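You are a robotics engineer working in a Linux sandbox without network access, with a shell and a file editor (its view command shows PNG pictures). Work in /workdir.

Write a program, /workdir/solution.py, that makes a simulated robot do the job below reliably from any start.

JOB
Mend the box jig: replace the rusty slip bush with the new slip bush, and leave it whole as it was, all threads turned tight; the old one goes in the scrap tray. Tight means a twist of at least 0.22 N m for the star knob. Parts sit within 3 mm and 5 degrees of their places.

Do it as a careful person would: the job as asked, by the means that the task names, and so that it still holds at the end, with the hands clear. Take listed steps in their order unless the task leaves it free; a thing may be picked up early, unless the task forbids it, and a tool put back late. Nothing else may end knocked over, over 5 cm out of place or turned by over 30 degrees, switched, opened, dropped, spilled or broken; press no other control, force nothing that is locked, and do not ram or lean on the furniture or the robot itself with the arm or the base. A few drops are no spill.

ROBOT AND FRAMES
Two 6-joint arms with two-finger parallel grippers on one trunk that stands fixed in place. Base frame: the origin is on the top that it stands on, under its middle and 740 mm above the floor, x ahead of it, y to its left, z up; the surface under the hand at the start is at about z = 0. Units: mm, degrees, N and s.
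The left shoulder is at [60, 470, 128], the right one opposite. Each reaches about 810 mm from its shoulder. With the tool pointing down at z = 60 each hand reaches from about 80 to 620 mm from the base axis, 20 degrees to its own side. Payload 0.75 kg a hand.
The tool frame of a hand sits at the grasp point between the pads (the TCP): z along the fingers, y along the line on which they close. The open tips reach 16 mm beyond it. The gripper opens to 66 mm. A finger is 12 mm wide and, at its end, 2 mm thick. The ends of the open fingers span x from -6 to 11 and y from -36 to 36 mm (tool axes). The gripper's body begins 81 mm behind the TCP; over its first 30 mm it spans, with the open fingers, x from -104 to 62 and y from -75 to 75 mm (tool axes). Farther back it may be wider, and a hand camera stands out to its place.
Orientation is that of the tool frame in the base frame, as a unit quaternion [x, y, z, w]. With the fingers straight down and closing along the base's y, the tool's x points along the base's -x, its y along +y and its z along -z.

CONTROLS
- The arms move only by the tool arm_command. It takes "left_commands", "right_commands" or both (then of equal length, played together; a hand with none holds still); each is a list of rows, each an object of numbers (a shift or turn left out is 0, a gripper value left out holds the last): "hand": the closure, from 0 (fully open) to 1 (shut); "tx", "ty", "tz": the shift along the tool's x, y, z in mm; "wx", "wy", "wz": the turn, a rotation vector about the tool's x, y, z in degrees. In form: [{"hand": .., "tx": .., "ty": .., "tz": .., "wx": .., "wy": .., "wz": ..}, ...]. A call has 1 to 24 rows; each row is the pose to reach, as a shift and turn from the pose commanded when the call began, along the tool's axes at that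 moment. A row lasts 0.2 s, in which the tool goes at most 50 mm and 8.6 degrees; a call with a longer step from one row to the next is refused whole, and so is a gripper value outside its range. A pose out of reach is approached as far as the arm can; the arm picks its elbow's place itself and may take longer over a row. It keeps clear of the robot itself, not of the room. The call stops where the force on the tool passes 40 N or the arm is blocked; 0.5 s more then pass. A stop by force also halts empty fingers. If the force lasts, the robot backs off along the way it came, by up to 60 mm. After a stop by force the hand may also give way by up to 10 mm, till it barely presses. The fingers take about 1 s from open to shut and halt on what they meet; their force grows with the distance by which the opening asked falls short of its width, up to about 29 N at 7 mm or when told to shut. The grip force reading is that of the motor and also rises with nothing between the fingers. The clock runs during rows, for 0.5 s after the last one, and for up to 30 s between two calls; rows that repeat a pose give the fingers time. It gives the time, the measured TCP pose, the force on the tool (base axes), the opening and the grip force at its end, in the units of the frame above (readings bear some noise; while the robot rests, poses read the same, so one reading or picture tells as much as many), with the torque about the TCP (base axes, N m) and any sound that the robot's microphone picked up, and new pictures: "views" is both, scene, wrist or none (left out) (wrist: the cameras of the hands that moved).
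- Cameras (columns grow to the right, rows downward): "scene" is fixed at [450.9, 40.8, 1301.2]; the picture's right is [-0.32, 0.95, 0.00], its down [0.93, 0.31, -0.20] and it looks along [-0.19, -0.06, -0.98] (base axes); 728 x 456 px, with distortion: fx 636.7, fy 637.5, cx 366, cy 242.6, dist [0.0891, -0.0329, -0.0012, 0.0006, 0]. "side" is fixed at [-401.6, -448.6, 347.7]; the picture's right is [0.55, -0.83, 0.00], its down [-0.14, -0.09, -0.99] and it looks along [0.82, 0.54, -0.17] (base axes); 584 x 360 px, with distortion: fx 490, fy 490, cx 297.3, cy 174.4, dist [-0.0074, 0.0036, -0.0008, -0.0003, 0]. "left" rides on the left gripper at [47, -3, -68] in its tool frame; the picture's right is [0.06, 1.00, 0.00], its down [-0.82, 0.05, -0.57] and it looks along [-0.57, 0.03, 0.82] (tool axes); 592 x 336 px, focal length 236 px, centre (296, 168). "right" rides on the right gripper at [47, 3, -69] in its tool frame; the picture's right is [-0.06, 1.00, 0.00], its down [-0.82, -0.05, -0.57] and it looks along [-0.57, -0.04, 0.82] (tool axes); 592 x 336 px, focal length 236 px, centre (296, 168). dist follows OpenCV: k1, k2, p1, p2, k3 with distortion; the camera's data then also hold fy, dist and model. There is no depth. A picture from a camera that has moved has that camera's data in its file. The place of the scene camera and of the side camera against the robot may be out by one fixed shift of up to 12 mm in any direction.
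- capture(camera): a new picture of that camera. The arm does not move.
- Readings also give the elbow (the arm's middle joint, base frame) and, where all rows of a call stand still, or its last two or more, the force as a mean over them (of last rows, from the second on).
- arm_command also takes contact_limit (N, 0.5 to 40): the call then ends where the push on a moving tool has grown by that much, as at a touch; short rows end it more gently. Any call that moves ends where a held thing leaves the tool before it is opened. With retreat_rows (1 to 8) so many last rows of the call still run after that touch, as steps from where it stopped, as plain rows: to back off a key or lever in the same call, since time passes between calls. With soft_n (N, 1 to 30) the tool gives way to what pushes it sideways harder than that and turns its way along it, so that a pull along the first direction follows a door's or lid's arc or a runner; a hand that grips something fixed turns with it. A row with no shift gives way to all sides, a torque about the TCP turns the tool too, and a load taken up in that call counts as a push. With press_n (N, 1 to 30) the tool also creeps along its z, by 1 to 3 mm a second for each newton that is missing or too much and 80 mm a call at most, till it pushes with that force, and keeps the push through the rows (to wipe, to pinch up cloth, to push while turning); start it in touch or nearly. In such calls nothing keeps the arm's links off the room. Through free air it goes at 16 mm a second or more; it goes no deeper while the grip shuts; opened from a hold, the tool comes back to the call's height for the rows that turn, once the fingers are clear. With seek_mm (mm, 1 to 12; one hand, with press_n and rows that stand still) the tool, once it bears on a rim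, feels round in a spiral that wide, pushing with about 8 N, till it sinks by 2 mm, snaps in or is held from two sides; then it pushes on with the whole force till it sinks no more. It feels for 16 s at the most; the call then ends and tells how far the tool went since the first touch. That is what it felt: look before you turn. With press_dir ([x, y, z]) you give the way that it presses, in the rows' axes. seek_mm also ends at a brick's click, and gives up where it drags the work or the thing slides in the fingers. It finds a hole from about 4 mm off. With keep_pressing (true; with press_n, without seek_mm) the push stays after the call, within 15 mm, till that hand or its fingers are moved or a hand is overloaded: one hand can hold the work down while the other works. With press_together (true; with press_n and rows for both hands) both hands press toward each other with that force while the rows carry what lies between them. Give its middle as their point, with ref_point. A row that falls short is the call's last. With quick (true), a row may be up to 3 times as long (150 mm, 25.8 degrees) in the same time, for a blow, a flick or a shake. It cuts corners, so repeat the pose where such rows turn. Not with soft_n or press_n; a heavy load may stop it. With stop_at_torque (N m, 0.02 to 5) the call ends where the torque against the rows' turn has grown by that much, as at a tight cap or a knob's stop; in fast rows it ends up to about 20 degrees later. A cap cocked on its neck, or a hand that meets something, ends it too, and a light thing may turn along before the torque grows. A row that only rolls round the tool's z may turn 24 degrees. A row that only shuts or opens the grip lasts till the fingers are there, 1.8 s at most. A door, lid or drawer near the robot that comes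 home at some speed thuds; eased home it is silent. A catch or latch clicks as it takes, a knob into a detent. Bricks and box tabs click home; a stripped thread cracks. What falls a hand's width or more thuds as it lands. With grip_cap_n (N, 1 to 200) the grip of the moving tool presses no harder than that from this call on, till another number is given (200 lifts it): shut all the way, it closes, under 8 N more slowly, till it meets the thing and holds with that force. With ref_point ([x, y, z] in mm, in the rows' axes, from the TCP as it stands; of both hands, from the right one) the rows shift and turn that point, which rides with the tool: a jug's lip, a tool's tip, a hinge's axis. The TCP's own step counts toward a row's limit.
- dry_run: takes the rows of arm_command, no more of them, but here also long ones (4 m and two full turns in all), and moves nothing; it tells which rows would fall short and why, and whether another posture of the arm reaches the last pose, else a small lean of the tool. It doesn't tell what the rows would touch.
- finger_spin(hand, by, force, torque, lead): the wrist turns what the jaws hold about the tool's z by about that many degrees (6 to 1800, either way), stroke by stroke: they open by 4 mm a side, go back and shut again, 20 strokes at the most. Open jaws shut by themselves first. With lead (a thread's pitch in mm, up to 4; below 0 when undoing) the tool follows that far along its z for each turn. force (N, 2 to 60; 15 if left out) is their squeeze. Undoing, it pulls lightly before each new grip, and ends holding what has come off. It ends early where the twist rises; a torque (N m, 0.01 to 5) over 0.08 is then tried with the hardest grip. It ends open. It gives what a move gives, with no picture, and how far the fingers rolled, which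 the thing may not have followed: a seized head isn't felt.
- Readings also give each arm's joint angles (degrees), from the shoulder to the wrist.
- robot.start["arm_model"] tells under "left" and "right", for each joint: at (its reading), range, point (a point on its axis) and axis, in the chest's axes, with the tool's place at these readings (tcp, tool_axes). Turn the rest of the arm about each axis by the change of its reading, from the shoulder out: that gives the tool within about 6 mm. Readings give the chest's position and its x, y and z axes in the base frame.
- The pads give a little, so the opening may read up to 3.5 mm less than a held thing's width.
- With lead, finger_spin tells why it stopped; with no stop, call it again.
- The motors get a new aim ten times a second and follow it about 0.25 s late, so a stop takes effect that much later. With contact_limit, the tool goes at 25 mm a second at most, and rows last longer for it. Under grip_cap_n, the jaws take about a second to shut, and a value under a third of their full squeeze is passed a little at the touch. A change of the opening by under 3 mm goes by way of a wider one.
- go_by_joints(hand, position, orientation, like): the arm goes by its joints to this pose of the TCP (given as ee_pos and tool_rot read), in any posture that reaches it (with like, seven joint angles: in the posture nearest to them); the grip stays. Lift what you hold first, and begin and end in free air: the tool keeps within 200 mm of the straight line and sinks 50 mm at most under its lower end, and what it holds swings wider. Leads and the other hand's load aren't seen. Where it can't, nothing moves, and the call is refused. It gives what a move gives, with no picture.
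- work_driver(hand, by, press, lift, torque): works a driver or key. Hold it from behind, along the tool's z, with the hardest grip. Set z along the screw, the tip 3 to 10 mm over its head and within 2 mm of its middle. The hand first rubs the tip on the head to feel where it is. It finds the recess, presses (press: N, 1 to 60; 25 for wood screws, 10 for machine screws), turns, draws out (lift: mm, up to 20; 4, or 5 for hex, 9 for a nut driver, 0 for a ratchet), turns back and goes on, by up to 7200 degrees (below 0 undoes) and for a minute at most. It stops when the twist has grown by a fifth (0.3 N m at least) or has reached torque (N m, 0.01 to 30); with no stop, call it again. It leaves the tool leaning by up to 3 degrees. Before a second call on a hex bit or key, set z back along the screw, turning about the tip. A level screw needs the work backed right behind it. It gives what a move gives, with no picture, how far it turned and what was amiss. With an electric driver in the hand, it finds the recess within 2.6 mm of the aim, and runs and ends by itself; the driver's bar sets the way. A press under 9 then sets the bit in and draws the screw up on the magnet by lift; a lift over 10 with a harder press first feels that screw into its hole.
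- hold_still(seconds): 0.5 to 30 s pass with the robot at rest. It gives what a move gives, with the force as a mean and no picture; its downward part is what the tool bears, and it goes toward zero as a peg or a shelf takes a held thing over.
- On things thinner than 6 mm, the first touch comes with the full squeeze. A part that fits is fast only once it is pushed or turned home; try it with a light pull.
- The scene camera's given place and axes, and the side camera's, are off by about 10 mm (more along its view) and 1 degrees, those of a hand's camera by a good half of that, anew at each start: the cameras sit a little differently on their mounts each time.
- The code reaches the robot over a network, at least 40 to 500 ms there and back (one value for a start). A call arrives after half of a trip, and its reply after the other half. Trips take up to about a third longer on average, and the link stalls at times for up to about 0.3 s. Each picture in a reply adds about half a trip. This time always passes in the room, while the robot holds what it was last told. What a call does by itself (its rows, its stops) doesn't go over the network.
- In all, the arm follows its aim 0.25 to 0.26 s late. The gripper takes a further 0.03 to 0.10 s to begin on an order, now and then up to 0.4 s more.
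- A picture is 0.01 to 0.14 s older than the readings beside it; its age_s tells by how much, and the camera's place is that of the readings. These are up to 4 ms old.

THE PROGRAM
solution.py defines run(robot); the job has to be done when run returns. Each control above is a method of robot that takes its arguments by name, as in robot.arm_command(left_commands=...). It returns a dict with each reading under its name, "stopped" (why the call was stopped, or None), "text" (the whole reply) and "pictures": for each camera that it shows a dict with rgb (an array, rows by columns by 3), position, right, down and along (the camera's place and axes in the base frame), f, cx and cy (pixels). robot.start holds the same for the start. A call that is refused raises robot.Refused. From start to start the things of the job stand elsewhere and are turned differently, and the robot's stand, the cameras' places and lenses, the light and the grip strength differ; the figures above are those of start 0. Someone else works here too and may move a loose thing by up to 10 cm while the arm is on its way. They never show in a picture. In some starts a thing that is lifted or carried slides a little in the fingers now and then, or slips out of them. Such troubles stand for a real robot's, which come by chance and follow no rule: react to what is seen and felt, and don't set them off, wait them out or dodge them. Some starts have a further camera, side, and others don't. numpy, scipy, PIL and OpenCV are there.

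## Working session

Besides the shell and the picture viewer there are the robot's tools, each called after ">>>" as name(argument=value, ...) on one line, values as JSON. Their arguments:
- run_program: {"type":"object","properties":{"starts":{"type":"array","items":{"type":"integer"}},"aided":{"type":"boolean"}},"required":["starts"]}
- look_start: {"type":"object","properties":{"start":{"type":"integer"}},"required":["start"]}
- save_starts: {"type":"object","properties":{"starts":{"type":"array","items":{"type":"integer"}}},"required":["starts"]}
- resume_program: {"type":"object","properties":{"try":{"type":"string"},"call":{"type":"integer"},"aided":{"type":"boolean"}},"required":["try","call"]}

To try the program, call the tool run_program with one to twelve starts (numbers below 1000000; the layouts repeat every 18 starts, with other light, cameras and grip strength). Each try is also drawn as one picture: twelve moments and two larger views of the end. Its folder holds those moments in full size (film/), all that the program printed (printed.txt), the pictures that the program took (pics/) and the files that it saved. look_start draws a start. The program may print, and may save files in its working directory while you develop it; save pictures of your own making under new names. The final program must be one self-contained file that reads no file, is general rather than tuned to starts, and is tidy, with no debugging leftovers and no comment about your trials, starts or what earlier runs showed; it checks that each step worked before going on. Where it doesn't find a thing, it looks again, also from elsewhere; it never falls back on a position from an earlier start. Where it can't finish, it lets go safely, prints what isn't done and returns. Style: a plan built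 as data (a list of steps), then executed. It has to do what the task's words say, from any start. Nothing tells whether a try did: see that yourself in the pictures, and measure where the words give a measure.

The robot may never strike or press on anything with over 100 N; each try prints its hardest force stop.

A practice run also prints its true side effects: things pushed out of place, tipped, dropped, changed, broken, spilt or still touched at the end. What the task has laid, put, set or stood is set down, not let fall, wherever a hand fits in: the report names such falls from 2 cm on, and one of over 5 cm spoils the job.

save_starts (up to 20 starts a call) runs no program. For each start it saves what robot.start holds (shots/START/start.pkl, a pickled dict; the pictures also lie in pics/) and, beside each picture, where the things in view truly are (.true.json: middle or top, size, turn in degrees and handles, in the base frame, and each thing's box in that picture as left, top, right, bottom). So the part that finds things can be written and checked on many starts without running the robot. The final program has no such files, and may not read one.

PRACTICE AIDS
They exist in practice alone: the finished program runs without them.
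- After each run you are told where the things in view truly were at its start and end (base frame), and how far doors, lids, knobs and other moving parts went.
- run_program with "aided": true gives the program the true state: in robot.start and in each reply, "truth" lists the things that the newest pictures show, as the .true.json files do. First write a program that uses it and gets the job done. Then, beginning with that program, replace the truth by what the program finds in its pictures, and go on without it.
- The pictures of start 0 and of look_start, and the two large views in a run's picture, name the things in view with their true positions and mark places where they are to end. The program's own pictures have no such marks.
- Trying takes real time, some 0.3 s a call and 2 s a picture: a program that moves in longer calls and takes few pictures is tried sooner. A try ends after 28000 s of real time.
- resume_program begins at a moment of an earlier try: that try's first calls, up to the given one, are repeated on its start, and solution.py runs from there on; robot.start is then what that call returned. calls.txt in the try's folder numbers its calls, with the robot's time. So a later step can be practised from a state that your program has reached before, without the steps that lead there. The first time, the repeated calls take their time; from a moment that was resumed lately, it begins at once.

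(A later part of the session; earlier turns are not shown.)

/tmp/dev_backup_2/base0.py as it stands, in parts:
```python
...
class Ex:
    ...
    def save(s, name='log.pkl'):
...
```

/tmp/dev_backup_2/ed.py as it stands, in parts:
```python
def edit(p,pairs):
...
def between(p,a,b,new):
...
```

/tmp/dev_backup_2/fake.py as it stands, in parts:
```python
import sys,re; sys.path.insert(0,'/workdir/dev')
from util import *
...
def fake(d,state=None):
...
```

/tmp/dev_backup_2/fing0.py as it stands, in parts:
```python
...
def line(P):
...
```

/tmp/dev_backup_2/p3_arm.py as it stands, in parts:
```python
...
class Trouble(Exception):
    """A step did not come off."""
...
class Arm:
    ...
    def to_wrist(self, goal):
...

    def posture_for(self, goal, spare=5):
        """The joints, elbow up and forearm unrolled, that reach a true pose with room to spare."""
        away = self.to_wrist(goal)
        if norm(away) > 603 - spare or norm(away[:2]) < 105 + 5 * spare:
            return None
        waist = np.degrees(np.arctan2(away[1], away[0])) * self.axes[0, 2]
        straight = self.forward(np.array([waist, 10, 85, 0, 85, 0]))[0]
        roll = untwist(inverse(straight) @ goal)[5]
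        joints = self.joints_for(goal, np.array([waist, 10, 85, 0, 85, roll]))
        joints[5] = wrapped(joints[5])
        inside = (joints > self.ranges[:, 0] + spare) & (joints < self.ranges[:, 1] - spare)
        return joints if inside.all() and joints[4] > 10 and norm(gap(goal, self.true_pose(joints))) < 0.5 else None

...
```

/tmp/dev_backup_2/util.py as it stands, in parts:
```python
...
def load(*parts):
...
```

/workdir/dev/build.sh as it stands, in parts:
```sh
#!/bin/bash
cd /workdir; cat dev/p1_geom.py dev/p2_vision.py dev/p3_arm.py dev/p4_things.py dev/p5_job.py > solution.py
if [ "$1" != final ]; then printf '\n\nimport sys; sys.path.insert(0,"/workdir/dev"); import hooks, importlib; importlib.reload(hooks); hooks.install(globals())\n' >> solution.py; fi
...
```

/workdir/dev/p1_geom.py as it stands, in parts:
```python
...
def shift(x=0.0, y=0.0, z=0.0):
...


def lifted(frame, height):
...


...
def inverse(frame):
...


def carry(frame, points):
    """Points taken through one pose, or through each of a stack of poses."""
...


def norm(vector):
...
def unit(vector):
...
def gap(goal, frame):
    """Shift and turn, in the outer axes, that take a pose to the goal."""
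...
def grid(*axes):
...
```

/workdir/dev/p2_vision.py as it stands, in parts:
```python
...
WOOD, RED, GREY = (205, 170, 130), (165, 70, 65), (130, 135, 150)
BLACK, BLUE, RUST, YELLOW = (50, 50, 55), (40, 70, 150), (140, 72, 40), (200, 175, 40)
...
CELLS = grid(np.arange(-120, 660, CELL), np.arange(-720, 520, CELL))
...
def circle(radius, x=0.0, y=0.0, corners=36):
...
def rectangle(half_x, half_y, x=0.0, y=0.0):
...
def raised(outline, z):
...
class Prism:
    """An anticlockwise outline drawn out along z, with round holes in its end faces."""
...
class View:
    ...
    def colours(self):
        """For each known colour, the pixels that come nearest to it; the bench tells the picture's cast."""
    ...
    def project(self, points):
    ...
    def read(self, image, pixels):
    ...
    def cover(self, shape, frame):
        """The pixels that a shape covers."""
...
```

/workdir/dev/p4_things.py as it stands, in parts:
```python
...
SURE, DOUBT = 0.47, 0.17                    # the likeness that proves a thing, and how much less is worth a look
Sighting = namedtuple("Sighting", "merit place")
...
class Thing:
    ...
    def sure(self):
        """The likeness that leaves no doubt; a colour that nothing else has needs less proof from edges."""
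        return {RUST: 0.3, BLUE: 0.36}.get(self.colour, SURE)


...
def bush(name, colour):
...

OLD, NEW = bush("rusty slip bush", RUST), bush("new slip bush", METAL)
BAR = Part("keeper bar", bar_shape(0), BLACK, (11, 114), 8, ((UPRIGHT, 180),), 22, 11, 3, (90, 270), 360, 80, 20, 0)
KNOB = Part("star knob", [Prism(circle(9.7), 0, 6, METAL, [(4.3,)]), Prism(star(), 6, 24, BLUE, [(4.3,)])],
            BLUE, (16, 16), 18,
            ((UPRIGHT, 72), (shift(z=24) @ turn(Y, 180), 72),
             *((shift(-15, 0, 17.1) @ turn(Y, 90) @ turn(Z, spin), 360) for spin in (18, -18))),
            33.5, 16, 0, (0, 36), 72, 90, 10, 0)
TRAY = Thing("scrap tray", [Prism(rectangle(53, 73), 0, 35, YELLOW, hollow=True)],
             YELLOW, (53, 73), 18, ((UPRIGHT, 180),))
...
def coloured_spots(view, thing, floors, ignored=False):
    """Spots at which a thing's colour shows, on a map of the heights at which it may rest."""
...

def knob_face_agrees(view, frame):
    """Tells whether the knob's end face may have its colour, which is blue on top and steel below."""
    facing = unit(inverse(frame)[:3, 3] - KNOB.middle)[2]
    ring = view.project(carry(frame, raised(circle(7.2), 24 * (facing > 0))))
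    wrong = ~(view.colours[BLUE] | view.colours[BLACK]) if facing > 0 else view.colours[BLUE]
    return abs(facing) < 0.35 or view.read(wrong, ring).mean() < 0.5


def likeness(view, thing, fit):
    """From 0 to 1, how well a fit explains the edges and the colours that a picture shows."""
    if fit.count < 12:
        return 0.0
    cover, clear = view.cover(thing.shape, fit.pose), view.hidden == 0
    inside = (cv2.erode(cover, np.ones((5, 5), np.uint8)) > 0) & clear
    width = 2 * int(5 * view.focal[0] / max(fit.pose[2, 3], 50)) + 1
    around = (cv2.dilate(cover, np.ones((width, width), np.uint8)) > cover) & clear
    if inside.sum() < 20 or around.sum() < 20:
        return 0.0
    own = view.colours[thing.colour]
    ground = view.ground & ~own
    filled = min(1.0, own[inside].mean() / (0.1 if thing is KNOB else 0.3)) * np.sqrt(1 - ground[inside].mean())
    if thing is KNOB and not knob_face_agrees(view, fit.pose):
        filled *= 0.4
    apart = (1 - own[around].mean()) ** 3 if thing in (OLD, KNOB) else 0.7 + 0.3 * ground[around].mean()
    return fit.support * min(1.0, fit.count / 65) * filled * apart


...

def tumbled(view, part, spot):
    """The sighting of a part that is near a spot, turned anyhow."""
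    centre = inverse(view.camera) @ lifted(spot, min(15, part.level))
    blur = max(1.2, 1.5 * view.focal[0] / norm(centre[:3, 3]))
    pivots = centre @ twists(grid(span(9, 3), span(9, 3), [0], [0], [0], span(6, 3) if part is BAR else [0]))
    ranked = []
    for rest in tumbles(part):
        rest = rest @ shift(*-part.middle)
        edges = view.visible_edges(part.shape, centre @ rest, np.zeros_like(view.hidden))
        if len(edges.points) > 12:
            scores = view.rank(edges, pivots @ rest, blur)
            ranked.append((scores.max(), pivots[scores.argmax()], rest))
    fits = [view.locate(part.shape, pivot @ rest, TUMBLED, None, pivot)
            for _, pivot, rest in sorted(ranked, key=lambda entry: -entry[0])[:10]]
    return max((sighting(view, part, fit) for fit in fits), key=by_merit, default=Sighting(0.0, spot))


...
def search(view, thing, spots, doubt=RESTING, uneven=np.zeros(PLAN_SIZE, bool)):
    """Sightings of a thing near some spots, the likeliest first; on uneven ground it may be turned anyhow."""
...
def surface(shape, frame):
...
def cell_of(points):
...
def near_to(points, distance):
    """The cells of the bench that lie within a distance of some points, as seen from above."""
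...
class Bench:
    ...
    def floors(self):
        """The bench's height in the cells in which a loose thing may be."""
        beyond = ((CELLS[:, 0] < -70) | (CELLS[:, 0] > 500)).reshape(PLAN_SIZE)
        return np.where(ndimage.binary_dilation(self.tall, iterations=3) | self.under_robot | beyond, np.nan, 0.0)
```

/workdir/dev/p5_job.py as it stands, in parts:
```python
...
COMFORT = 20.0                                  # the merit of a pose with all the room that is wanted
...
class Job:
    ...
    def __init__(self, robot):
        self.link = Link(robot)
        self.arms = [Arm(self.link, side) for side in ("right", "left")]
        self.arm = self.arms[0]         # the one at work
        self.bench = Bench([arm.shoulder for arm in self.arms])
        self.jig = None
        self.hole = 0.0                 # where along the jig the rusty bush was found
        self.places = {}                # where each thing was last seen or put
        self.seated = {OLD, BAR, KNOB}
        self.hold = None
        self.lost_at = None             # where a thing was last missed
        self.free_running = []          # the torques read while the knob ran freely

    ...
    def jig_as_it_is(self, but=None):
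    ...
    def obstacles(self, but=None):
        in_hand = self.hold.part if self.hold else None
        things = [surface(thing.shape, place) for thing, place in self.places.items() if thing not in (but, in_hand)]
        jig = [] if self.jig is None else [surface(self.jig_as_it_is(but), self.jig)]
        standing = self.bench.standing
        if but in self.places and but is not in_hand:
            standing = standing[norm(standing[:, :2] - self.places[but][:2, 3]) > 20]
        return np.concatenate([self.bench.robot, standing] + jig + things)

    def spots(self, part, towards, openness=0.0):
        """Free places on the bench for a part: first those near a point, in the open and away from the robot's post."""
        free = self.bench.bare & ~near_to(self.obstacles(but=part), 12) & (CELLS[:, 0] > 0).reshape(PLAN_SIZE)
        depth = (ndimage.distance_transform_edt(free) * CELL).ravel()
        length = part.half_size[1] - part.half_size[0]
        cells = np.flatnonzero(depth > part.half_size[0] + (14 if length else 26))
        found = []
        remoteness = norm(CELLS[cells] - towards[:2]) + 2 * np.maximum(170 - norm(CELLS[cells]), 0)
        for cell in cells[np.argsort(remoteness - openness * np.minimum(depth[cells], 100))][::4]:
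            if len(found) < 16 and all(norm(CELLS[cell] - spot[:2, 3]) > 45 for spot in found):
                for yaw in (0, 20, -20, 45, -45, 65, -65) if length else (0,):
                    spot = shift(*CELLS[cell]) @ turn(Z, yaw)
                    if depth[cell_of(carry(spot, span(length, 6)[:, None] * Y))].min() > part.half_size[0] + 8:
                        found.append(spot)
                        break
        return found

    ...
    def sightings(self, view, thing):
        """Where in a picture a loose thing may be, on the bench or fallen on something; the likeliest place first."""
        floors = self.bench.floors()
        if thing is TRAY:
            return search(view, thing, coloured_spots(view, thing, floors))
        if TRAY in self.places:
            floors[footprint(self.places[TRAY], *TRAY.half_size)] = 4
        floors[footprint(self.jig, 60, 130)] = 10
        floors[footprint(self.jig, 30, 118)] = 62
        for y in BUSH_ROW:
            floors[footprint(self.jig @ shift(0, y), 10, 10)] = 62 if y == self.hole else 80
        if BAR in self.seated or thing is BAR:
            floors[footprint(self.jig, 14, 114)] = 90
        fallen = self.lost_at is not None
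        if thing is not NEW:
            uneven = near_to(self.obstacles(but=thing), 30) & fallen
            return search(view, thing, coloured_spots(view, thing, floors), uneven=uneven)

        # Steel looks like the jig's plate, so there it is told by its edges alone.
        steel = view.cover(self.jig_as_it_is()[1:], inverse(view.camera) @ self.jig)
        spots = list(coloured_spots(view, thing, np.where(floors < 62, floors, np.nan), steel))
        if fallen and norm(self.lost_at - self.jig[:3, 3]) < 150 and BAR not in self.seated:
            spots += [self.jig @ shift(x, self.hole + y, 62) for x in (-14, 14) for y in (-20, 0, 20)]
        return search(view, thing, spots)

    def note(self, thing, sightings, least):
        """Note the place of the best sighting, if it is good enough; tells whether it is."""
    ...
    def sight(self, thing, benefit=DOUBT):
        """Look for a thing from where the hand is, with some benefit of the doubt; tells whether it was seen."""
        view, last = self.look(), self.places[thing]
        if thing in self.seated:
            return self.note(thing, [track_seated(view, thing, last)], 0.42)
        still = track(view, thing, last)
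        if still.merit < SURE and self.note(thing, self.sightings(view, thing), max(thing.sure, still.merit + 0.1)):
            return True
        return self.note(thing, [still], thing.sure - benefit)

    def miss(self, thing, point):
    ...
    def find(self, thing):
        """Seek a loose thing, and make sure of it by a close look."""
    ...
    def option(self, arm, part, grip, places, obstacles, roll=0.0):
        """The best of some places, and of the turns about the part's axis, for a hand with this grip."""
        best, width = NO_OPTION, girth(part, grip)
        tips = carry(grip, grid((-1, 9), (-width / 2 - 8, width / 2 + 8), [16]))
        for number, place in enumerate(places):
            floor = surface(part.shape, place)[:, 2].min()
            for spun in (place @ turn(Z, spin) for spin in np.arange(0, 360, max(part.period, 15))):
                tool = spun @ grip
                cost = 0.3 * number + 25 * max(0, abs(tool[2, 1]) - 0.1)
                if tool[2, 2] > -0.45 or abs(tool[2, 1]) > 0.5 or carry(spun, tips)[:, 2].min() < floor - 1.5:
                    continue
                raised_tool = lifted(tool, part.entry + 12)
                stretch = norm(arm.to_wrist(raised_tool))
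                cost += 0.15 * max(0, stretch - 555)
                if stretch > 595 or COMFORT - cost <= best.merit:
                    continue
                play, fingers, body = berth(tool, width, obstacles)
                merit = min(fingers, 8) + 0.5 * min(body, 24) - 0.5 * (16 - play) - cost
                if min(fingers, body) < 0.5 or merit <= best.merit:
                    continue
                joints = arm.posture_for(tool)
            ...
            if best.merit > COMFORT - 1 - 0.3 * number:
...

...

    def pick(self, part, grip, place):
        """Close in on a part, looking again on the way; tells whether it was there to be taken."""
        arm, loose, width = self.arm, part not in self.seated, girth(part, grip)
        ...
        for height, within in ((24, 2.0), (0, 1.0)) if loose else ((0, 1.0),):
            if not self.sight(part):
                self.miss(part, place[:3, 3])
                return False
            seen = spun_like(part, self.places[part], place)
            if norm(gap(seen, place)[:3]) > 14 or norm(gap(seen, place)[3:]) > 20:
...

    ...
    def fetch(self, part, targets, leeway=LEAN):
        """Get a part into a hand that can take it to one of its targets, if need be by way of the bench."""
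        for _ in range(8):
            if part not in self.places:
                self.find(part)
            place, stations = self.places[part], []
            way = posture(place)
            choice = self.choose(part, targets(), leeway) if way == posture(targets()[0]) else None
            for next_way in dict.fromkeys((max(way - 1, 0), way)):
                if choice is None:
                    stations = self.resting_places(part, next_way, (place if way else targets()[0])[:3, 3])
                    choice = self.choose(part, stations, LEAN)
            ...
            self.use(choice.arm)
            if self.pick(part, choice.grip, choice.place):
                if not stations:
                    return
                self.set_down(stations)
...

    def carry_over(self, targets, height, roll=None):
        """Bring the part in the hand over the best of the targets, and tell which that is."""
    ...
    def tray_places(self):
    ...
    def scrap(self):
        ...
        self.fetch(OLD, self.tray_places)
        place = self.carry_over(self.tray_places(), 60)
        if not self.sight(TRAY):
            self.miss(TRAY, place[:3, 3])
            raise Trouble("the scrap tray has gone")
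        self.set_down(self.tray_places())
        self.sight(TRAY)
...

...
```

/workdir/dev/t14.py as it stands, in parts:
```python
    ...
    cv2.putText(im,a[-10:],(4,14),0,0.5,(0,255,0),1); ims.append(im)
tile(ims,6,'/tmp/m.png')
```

```bash
cd /workdir/dev; cat > /tmp/d2.py <<'E'
import sys; sys.path.insert(0,'/workdir/dev')
from fake import *
import collections
D=pickle.load(open('/workdir/runs/019_start0/dry.pkl','rb')); j=fake('018_start36'); arm=j.arms[0]; arm.error[:]=0
print(collections.Counter(re.sub(r'[-\d.]+','N',t)[:150] for *_,t in D).most_common(6))
R=[]
for tool,jo,room,t in D:
    bad='row 4' in t and 'body' in t.split('row 4')[-1]
    pts=carry(tool,np.r_[grid(np.linspace(-104,62,9),np.linspace(-75,75,7),np.linspace(-210,-81,6))])
    ax=carry(tool,np.linspace(-200,0,21)[:,None]*Z); s=arm.shoulder
    R.append((bad,norm(tool[:2,3]-s[:2]),norm(arm.to_wrist(tool)[:2]),norm(arm.to_wrist(tool)),norm(ax-s).min(),min(room),jo[1],jo[2],jo[4],norm(tool[:2,3]),tool[2,3],room[0],room[1]))
R=np.array(R); print(R[:,0].mean()); np.save('/tmp/dry.npy',R)
im=np.full((500,1500,3),255,np.uint8)
for r in R:
    c=(0,0,255) if r[0] else (0,160,0)
    if r[9]>200 or r[1]<290:
        cv2.circle(im,(int(r[1]*1.5),int(500-r[2]*1.1)),2,c,-1); cv2.circle(im,(500+int(r[4]*1.5),int(500-r[12]*4)),2,c,-1)
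    else: cv2.circle(im,(1000+int(r[9]*2),int(500-r[5]*4)),2,c,-1)
for k in range(0,330,50):
    for o in(0,500): cv2.line(im,(o+int(k*1.5),490),(o+int(k*1.5),500),(0,0,0)); cv2.putText(im,str(k),(o+int(k*1.5),485),0,0.4,(0,0,0))
    cv2.putText(im,str(k),(0,int(500-k*1.1)),0,0.4,(0,0,0)); cv2.putText(im,str(k),(1000+k*2,485),0,0.4,(0,0,0))
for k in range(0,120,20): cv2.putText(im,str(k),(500,500-k*4),0,0.4,(0,0,0)); cv2.putText(im,str(k),(1000,500-k*4),0,0.4,(0,0,0))
cv2.imwrite('/tmp/m.png',im)
E
python /tmp/d2.py
```

```text
[('every row is in reach', 677), ('right hand would fall short: row N, N (row N: joint N at its end (N is at the shoulder); short by N mm and N degrees; another posture of the arm reach', 107), ("right hand would fall short: row N (row N: the arm would meet the robot's body; short by N mm and N degrees; no clear posture reaches the last pose fr", 94), ('right hand would fall short: row N, N (row N: joint N at its end (N is at the shoulder); short by N mm and N degrees; no clear posture reaches the las', 6), ("right hand would fall short: row N, N (row N: the arm would meet the robot's body; short by N mm and N degrees; no clear posture reaches the last pose", 3), ('right hand would fall short: row N, N, N (row N: the arm would meet the other arm; short by N mm and N degrees; another posture of the arm reaches the', 3)]
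0.10666666666666667
```

View /tmp/m.png

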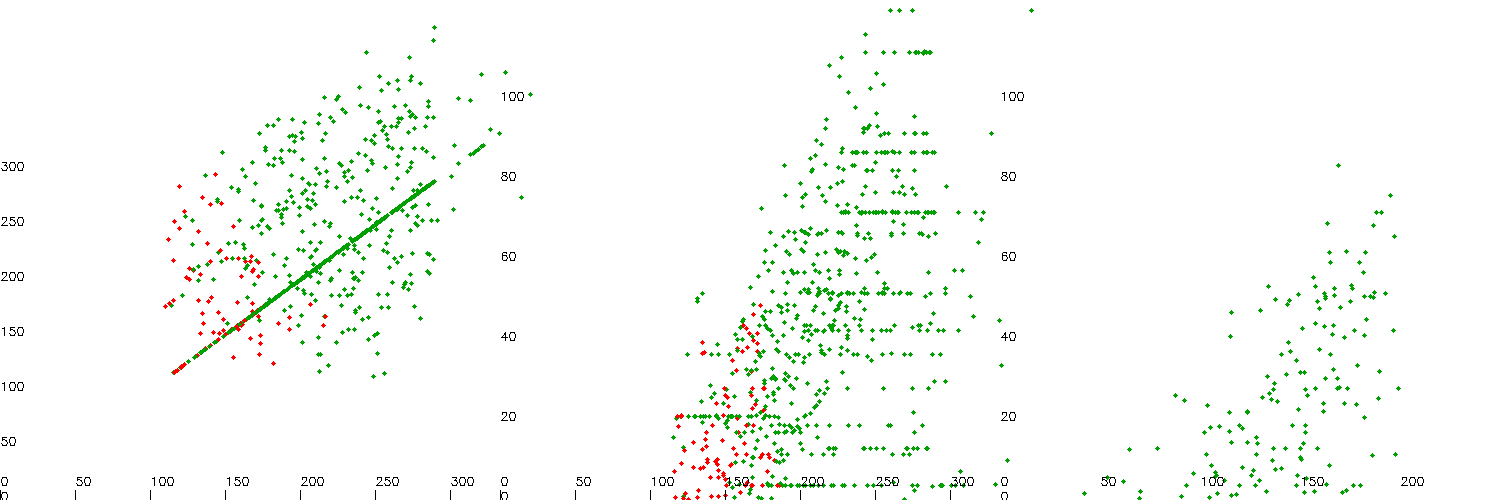

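```bash
cd /workdir/dev; cat > /tmp/d3.py <<'E'
import sys; sys.path.insert(0,'/workdir/dev')
from fake import *
D=pickle.load(open('/workdir/runs/019_start0/dry.pkl','rb')); j=fake('018_start36'); arm=j.arms[0]
R=np.load('/tmp/dry.npy'); T=np.array([d[0] for d in D]); ok=np.array(['joint' not in d[3] and 'other arm' not in d[3] for d in D]); T=T[ok]; y=R[ok,0]>0
print(arm.points[:2]); best=[]
P=grid(np.arange(-100,101,20),[0],np.arange(-200,21,20))
W=carry(T,P)
for cx in(0,20,40,60):
  for cz in(0,30,60,90,128):
    d=norm(W-(cx,-470,cz))
    for k in range(len(P)):
        o=np.argsort(d[:,k]); e=np.cumsum(~y[o])+(y.sum()-np.cumsum(y[o])); best.append((e.min(),cx,cz,P[k].tolist(),round(d[o[e.argmin()],k]),round(d[y,k].max()),(d[~y,k]<d[y,k].max()).sum()))
print(y.sum()); [print(b) for b in sorted(best)[:4]]; [print(b) for b in sorted(best,key=lambda b:b[-1])[:4]]
E
python /tmp/d3.py
```

```text
[[  60.  -470.    79.9]
 [  60.  -470.   127.9]]
96
(np.int64(32), 60, 30, [0, 0, -60], 180, 198, np.int64(75))
(np.int64(35), 60, 0, [-20, 0, -60], 193, 220, np.int64(109))
(np.int64(36), 60, 0, [0, 0, -80], 201, 236, np.int64(157))
(np.int64(36), 60, 0, [0, 0, -60], 191, 218, np.int64(109))
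(np.int64(32), 60, 30, [0, 0, -60], 180, 198, np.int64(75))
(np.int64(39), 60, 30, [-20, 0, -60], 184, 202, np.int64(82))
(np.int64(40), 40, 0, [0, 0, -60], 208, 225, np.int64(93))
(np.int64(36), 60, 0, [0, 0, -40], 184, 206, np.int64(94))
```

```bash
cd /workdir/dev; python - <<'E'
from ed import *
edit('p3_arm.py',[('''        if norm(away) > 603 - spare or norm(away[:2]) < 105 + 5 * spare:
            return None
''','''        past_post = norm(self.shoulder[:2] + np.linspace(0, 1, 30)[:, None] * away[:2]).min()
        if norm(away) > 603 - spare or norm(away[:2]) < 105 + 5 * spare or past_post < 50 + 2 * spare:
            return None
'''),
('''    def posture_for(self, goal, spare=5):''','''    def strain(self, goal):
        """By how much a pose is too far from the shoulder, or too close to its foot, to be taken with ease."""
        cramped = 202 - norm(carry(goal, (0, 0, -60)) - self.shoulder + 98 * Z)
        return max(0, norm(self.to_wrist(lifted(goal, 30))) - 555, 3 * cramped)

    def posture_for(self, goal, spare=5):''')])
between('p4_things.py','def knob_face_agrees(view, frame):','def likeness(','''def knob_face_agrees(view, frame):
    """Tells whether the knob's end face may have its colour: as blue as the rest on top, and steel below."""
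    facing = unit(inverse(frame)[:3, 3] - KNOB.middle)[2]
    inner, outer = (view.read(view.colours[BLUE], view.project(carry(frame, raised(circle(radius), z)))).mean()
                    for radius, z in ((7.2, 24 * (facing > 0)), (12.5, 24)))
    return abs(facing) < 0.35 or (inner > outer - 0.4 if facing > 0 else inner < 0.5)


''')
edit('p4_things.py',[("return {RUST: 0.3, BLUE: 0.36}.get(self.colour, SURE)","return 0.36 if self.colour in (RUST, BLUE) else SURE"),
("(CELLS[:, 0] < -70)","(CELLS[:, 0] < -95)"),
('''OLD, NEW = bush(''','''UNDER_PLATE = [Prism(rectangle(30, 85), 10, 43, RED)]       # no hand gets in there from above
OLD, NEW = bush(''')])
edit('p5_job.py',[
("[surface(self.jig_as_it_is(but), self.jig)]","[surface(self.jig_as_it_is(but) + UNDER_PLATE, self.jig)]"),
('''        self.free_running = [] ''','''        self.failed = []                # poses of the tool from which a part could not be taken
        self.free_running = [] '''),
('''        remoteness = norm(CELLS[cells] - towards[:2]) + 2 * np.maximum(170 - norm(CELLS[cells]), 0)
        for cell in cells[np.argsort(remoteness - openness * np.minimum(depth[cells], 100))][::4]:
''','''        reaches = [norm(CELLS[cells] - arm.shoulder[:2]) for arm in self.arms if arm is self.arm or not self.hold]
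        costs = (norm(CELLS[cells] - towards[:2]) + 2 * np.maximum(170 - norm(CELLS[cells]), 0)
                 + 6 * np.maximum(np.abs(np.min(reaches, 0) - 380) - 160, 0) - openness * np.minimum(depth[cells], 100))
        for cell in cells[np.argsort(costs)][::4]:
'''),
('''        if thing is not NEW:
            uneven = near_to(self.obstacles(but=thing), 30) & fallen
            return search(view, thing, coloured_spots(view, thing, floors), uneven=uneven)

        # Steel looks like the jig's plate, so there it is told by its edges alone.
        steel = view.cover(self.jig_as_it_is()[1:], inverse(view.camera) @ self.jig)
        spots = list(coloured_spots(view, thing, np.where(floors < 62, floors, np.nan), steel))
        if fallen and norm(self.lost_at - self.jig[:3, 3]) < 150 and BAR not in self.seated:
            spots += [self.jig @ shift(x, self.hole + y, 62) for x in (-14, 14) for y in (-20, 0, 20)]
        return search(view, thing, spots)
''','''        if thing is NEW:
            # Steel looks like the jig's plate, so there it is told by its edges alone.
            steel = view.cover(self.jig_as_it_is()[1:], inverse(view.camera) @ self.jig)
            spots = list(coloured_spots(view, thing, np.where(floors < 62, floors, np.nan), steel))
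            if fallen and norm(self.lost_at - self.jig[:3, 3]) < 150 and BAR not in self.seated:
                spots += [self.jig @ shift(x, self.hole + y, 62) for x in (-14, 14) for y in (-20, 0, 20)]
            found = search(view, thing, spots)
        else:
            uneven = near_to(self.obstacles(but=thing), 30) & fallen
            found = search(view, thing, coloured_spots(view, thing, floors), uneven=uneven)
        return sorted((afloat(thing, one, floors) for one in found), key=by_merit, reverse=True)
'''),
('''        if still.merit < SURE and self.note(thing, self.sightings(view, thing), max(thing.sure, still.merit + 0.1)):
            return True
''','''        if still.merit < SURE + DOUBT - benefit:
            near = [found for found in self.sightings(view, thing) if norm(gap(found.place, last)[:3]) < 150]
            if self.note(thing, near, max(thing.sure, still.merit + 0.1)):
                return True
'''),
('''                raised_tool = lifted(tool, part.entry + 12)
                stretch = norm(arm.to_wrist(raised_tool))
                cost += 0.15 * max(0, stretch - 555)
                if stretch > 595 or COMFORT - cost <= best.merit:
                    continue
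''','''                raised_tool = lifted(tool, part.entry + 12)
                cost += 0.15 * arm.strain(tool) + sum(8 for other in self.failed if norm(gap(tool, other)) < 25)
                if norm(arm.to_wrist(raised_tool)) > 595 or COMFORT - cost <= best.merit:
                    continue
'''),
('''            if not self.sight(part):
                self.miss(part, place[:3, 3])
                return False
''','''            if not self.sight(part) and (height or not loose) and not trusted:
                self.miss(part, place[:3, 3])
                return False
'''),
('''    def pick(self, part, grip, place):
        """Close in on a part, looking again on the way; tells whether it was there to be taken."""''',
'''    def pick(self, part, grip, place, trusted):
        """Close in on a part, looking again on the way; tells whether it was there to be taken."""'''),
('''        for _ in range(8):
            if part not in self.places:
                self.find(part)
            place, stations = self.places[part], []
''','''        for _ in range(8):
            missed_at = self.lost_at if self.failed else None
            if part not in self.places:
                self.find(part)
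            place, stations = self.places[part], []

            # A part that is found again where a close look missed it is merely hard to see from there.
            trusted = missed_at is not None and norm(missed_at[:2] - place[:2, 3]) < 12
'''),
('''            if self.pick(part, choice.grip, choice.place):
                if not stations:
''','''            self.failed.append(choice.place @ choice.grip)
            if self.pick(part, choice.grip, choice.place, trusted):
                self.failed.clear()
                if not stations:
'''),
('''        place = self.carry_over(self.tray_places(), 60)
        if not self.sight(TRAY):
            self.miss(TRAY, place[:3, 3])
            raise Trouble("the scrap tray has gone")
''','''        for height in (80, 130, 190):
            place = self.carry_over(self.tray_places(), height)
            if self.sight(TRAY):
                break
        else:
            self.miss(TRAY, place[:3, 3])
            raise Trouble("the scrap tray has gone")
'''),
])
edit('p4_things.py',[('''def tumbled(view, part, spot):''','''def afloat(part, found, floors):
    """A sighting, with less merit if it has the part sunk into what is under it."""
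    middle = carry(found.place, part.middle)
    sunk = middle[2] - floors.flat[cell_of(middle[None])[0]] < min(part.middle[2], 12) - 6
    return Sighting(found.merit * (0.7 if sunk else 1), found.place)


def tumbled(view, part, spot):''')])
E
time python t15.py '01[78]_*' 'rusty slip bush' 'star knob' 'new slip bush' 'keeper bar'
```

```text
rusty slip bush 54 right 52 merit pct 0/10/50 [0.46 0.55 0.7 ] false elsewhere [0.05 0.07 0.11 0.13]
   BAD 018_start39:23 true [-62. 170.  12.] 90 d 281 | 0.80 err [  1. -16.   0.] tilt 90 | 0.9s
   BAD 018_start42:29 true [-55.  53.  30.] 0 d 246 | 0.39 err [ 1. -0. 11.] tilt 178 | 2.6s
star knob 73 right 68 merit pct 0/10/50 [0.39 0.49 0.81] false elsewhere [0.03 0.04 0.04 0.32]
   BAD 017_start19:28 true [-223.   93.   12.] 180 d 147 | 0.59 err [-0.  0. -4.] tilt 0 | 1.4s
   BAD 017_start33:13 true [-111.   26.   15.] 32 d 299 | 0.38 err [ 3. -7.  2.] tilt 90 | 1.5s
   BAD 017_start33:32 true [-111.   27.   15.] 33 d 297 | 0.42 err [ 4. -7.  1.] tilt 90 | 1.3s
   BAD 017_start33:49 true [-111.   27.   15.] 33 d 298 | 0.39 err [ 6. -8.  2.] tilt 90 | 1.7s
   BAD 017_start35:18 true [-29.  25.  24.] 0 d 193 | 0.43 err [-13.   1.  17.] tilt 68 | 2.4s
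   low 017_start35:21 true [-29.  25.  24.] 0 d 185 | 0.39 err [ 2. -0. -2.] tilt 0 | 2.6s
new slip bush 33 right 23 merit pct 0/10/50 [0.35 0.44 0.61] false elsewhere [0.45 0.49 0.54 0.56]
   BAD 017_start23:3 true [  13. -145.   18.] 0 d 277 | 0.33 err [ 230. -133.   -6.] tilt 90 | 4.3s
   low 017_start24:21 true [ -44. -171.   18.] 0 d 271 | 0.35 err [-6.  3.  1.] tilt 0 | 3.0s
   low 017_start31:5 true [ 93. -70.  18.] 0 d 245 | 0.38 err [-1.  1.  1.] tilt 0 | 5.5s
   BAD 017_start33:3 true [  72. -141.   18.] 0 d 276 | 0.45 err [ 107. -145.   -6.] tilt 90 | 5.0s
   BAD 018_start36:36 true [-67. -95.  18.] 112 d 266 | 0.92 err [-3. -0.  4.] tilt 90 | 6.3s
   BAD 018_start36:37 true [-67. -95.  18.] 112 d 170 | 0.93 err [-2.  0.  4.] tilt 90 | 7.0s
   BAD 018_start36:38 true [-67. -95.  18.] 112 d 149 | 0.87 err [-1. -0.  4.] tilt 90 | 5.7s
   BAD 018_start36:39 true [-67. -95.  18.] 112 d 111 | 0.78 err [-2. -1.  4.] tilt 90 | 3.5s
   BAD 018_start41:3 true [  13. -145.   18.] 0 d 258 | 0.28 err [ 202. -113.   -6.] tilt 90 | 4.9s
   BAD 018_start42:6 true [ -44. -171.   18.] 0 d 240 | 0.33 err [-327.  182.   -6.] tilt 90 | 4.0s
   BAD 018_start43:5 true [ -69. -107.   18.] 0 d 240 | 0.56 err [  88. -111.   -6.] tilt 90 | 4.7s
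   BAD 018_start44:11 true [ -71. -119.   18.] 0 d 277 | 0.27 err [225. -81.  -7.] tilt 90 | 4.6s
keeper bar 29 right 25 merit pct 0/10/50 [0.57 0.65 0.9 ] false elsewhere [0.38 0.4  0.4  0.42]
   BAD 018_start36:16 true [-115.  -28.   19.] 7 d 258 | 0.62 err [  2.  -2. -10.] tilt 1 | 3.8s
   BAD 018_start36:17 true [-115.  -28.   19.] 7 d 256 | 0.61 err [  2.   0. -11.] tilt 1 | 3.7s
   BAD 018_start36:18 true [-115.  -28.   19.] 7 d 150 | 0.60 err [  1.   4. -10.] tilt 0 | 5.9s
   BAD 018_start36:19 true [-115.  -28.   19.] 7 d 111 | 0.44 err [ -1.   1. -13.] tilt 0 | 4.3s
real	4m26.895s
user	8m19.458s
sys	0m5.070s
```

```bash
cd /workdir; ls; ls dev; wc -l dev/p*.py; cat dev/build.sh
```

```text
__pycache__
dev
pics
runs
shots
solution.py
start0
__pycache__
after.sh
base0.py
brief.sh
build.sh
c1.py
c2.py
c3.py
c4.py
c5.py
crop_new.py
e1.py
e2.py
e3.py
e4.py
e5.py
e6.py
ed.py
fake.py
fing0.py
fing1.py
hooks.py
kin.py
lay.py
m1.py
m2.py
mos.py
ov.py
p1_geom.py
p2_vision.py
p3_arm.py
p4_things.py
p5_job.py
showlog.py
t1.py
t10.py
t11.py
t12.py
t13.py
t14.py
t15.py
t2.py
t3.py
t4.py
t5.py
t6.py
t7.py
t8.py
t9.py
util.py
w1.py
x1.py
x2.py
xdrop.py
zoom.py
  106 dev/p1_geom.py
  289 dev/p2_vision.py
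  315 dev/p3_arm.py
  437 dev/p4_things.py
  708 dev/p5_job.py
 1855 total
#!/bin/bash
cd /workdir; cat dev/p1_geom.py dev/p2_vision.py dev/p3_arm.py dev/p4_things.py dev/p5_job.py > solution.py
if [ "$1" != final ]; then printf '\n\nimport sys; sys.path.insert(0,"/workdir/dev"); import hooks, importlib; importlib.reload(hooks); hooks.install(globals())\n' >> solution.py; fi
if [ -n "$2" ]; then cat dev/$2 >> solution.py; fi
python -m py_compile solution.py && echo built
```

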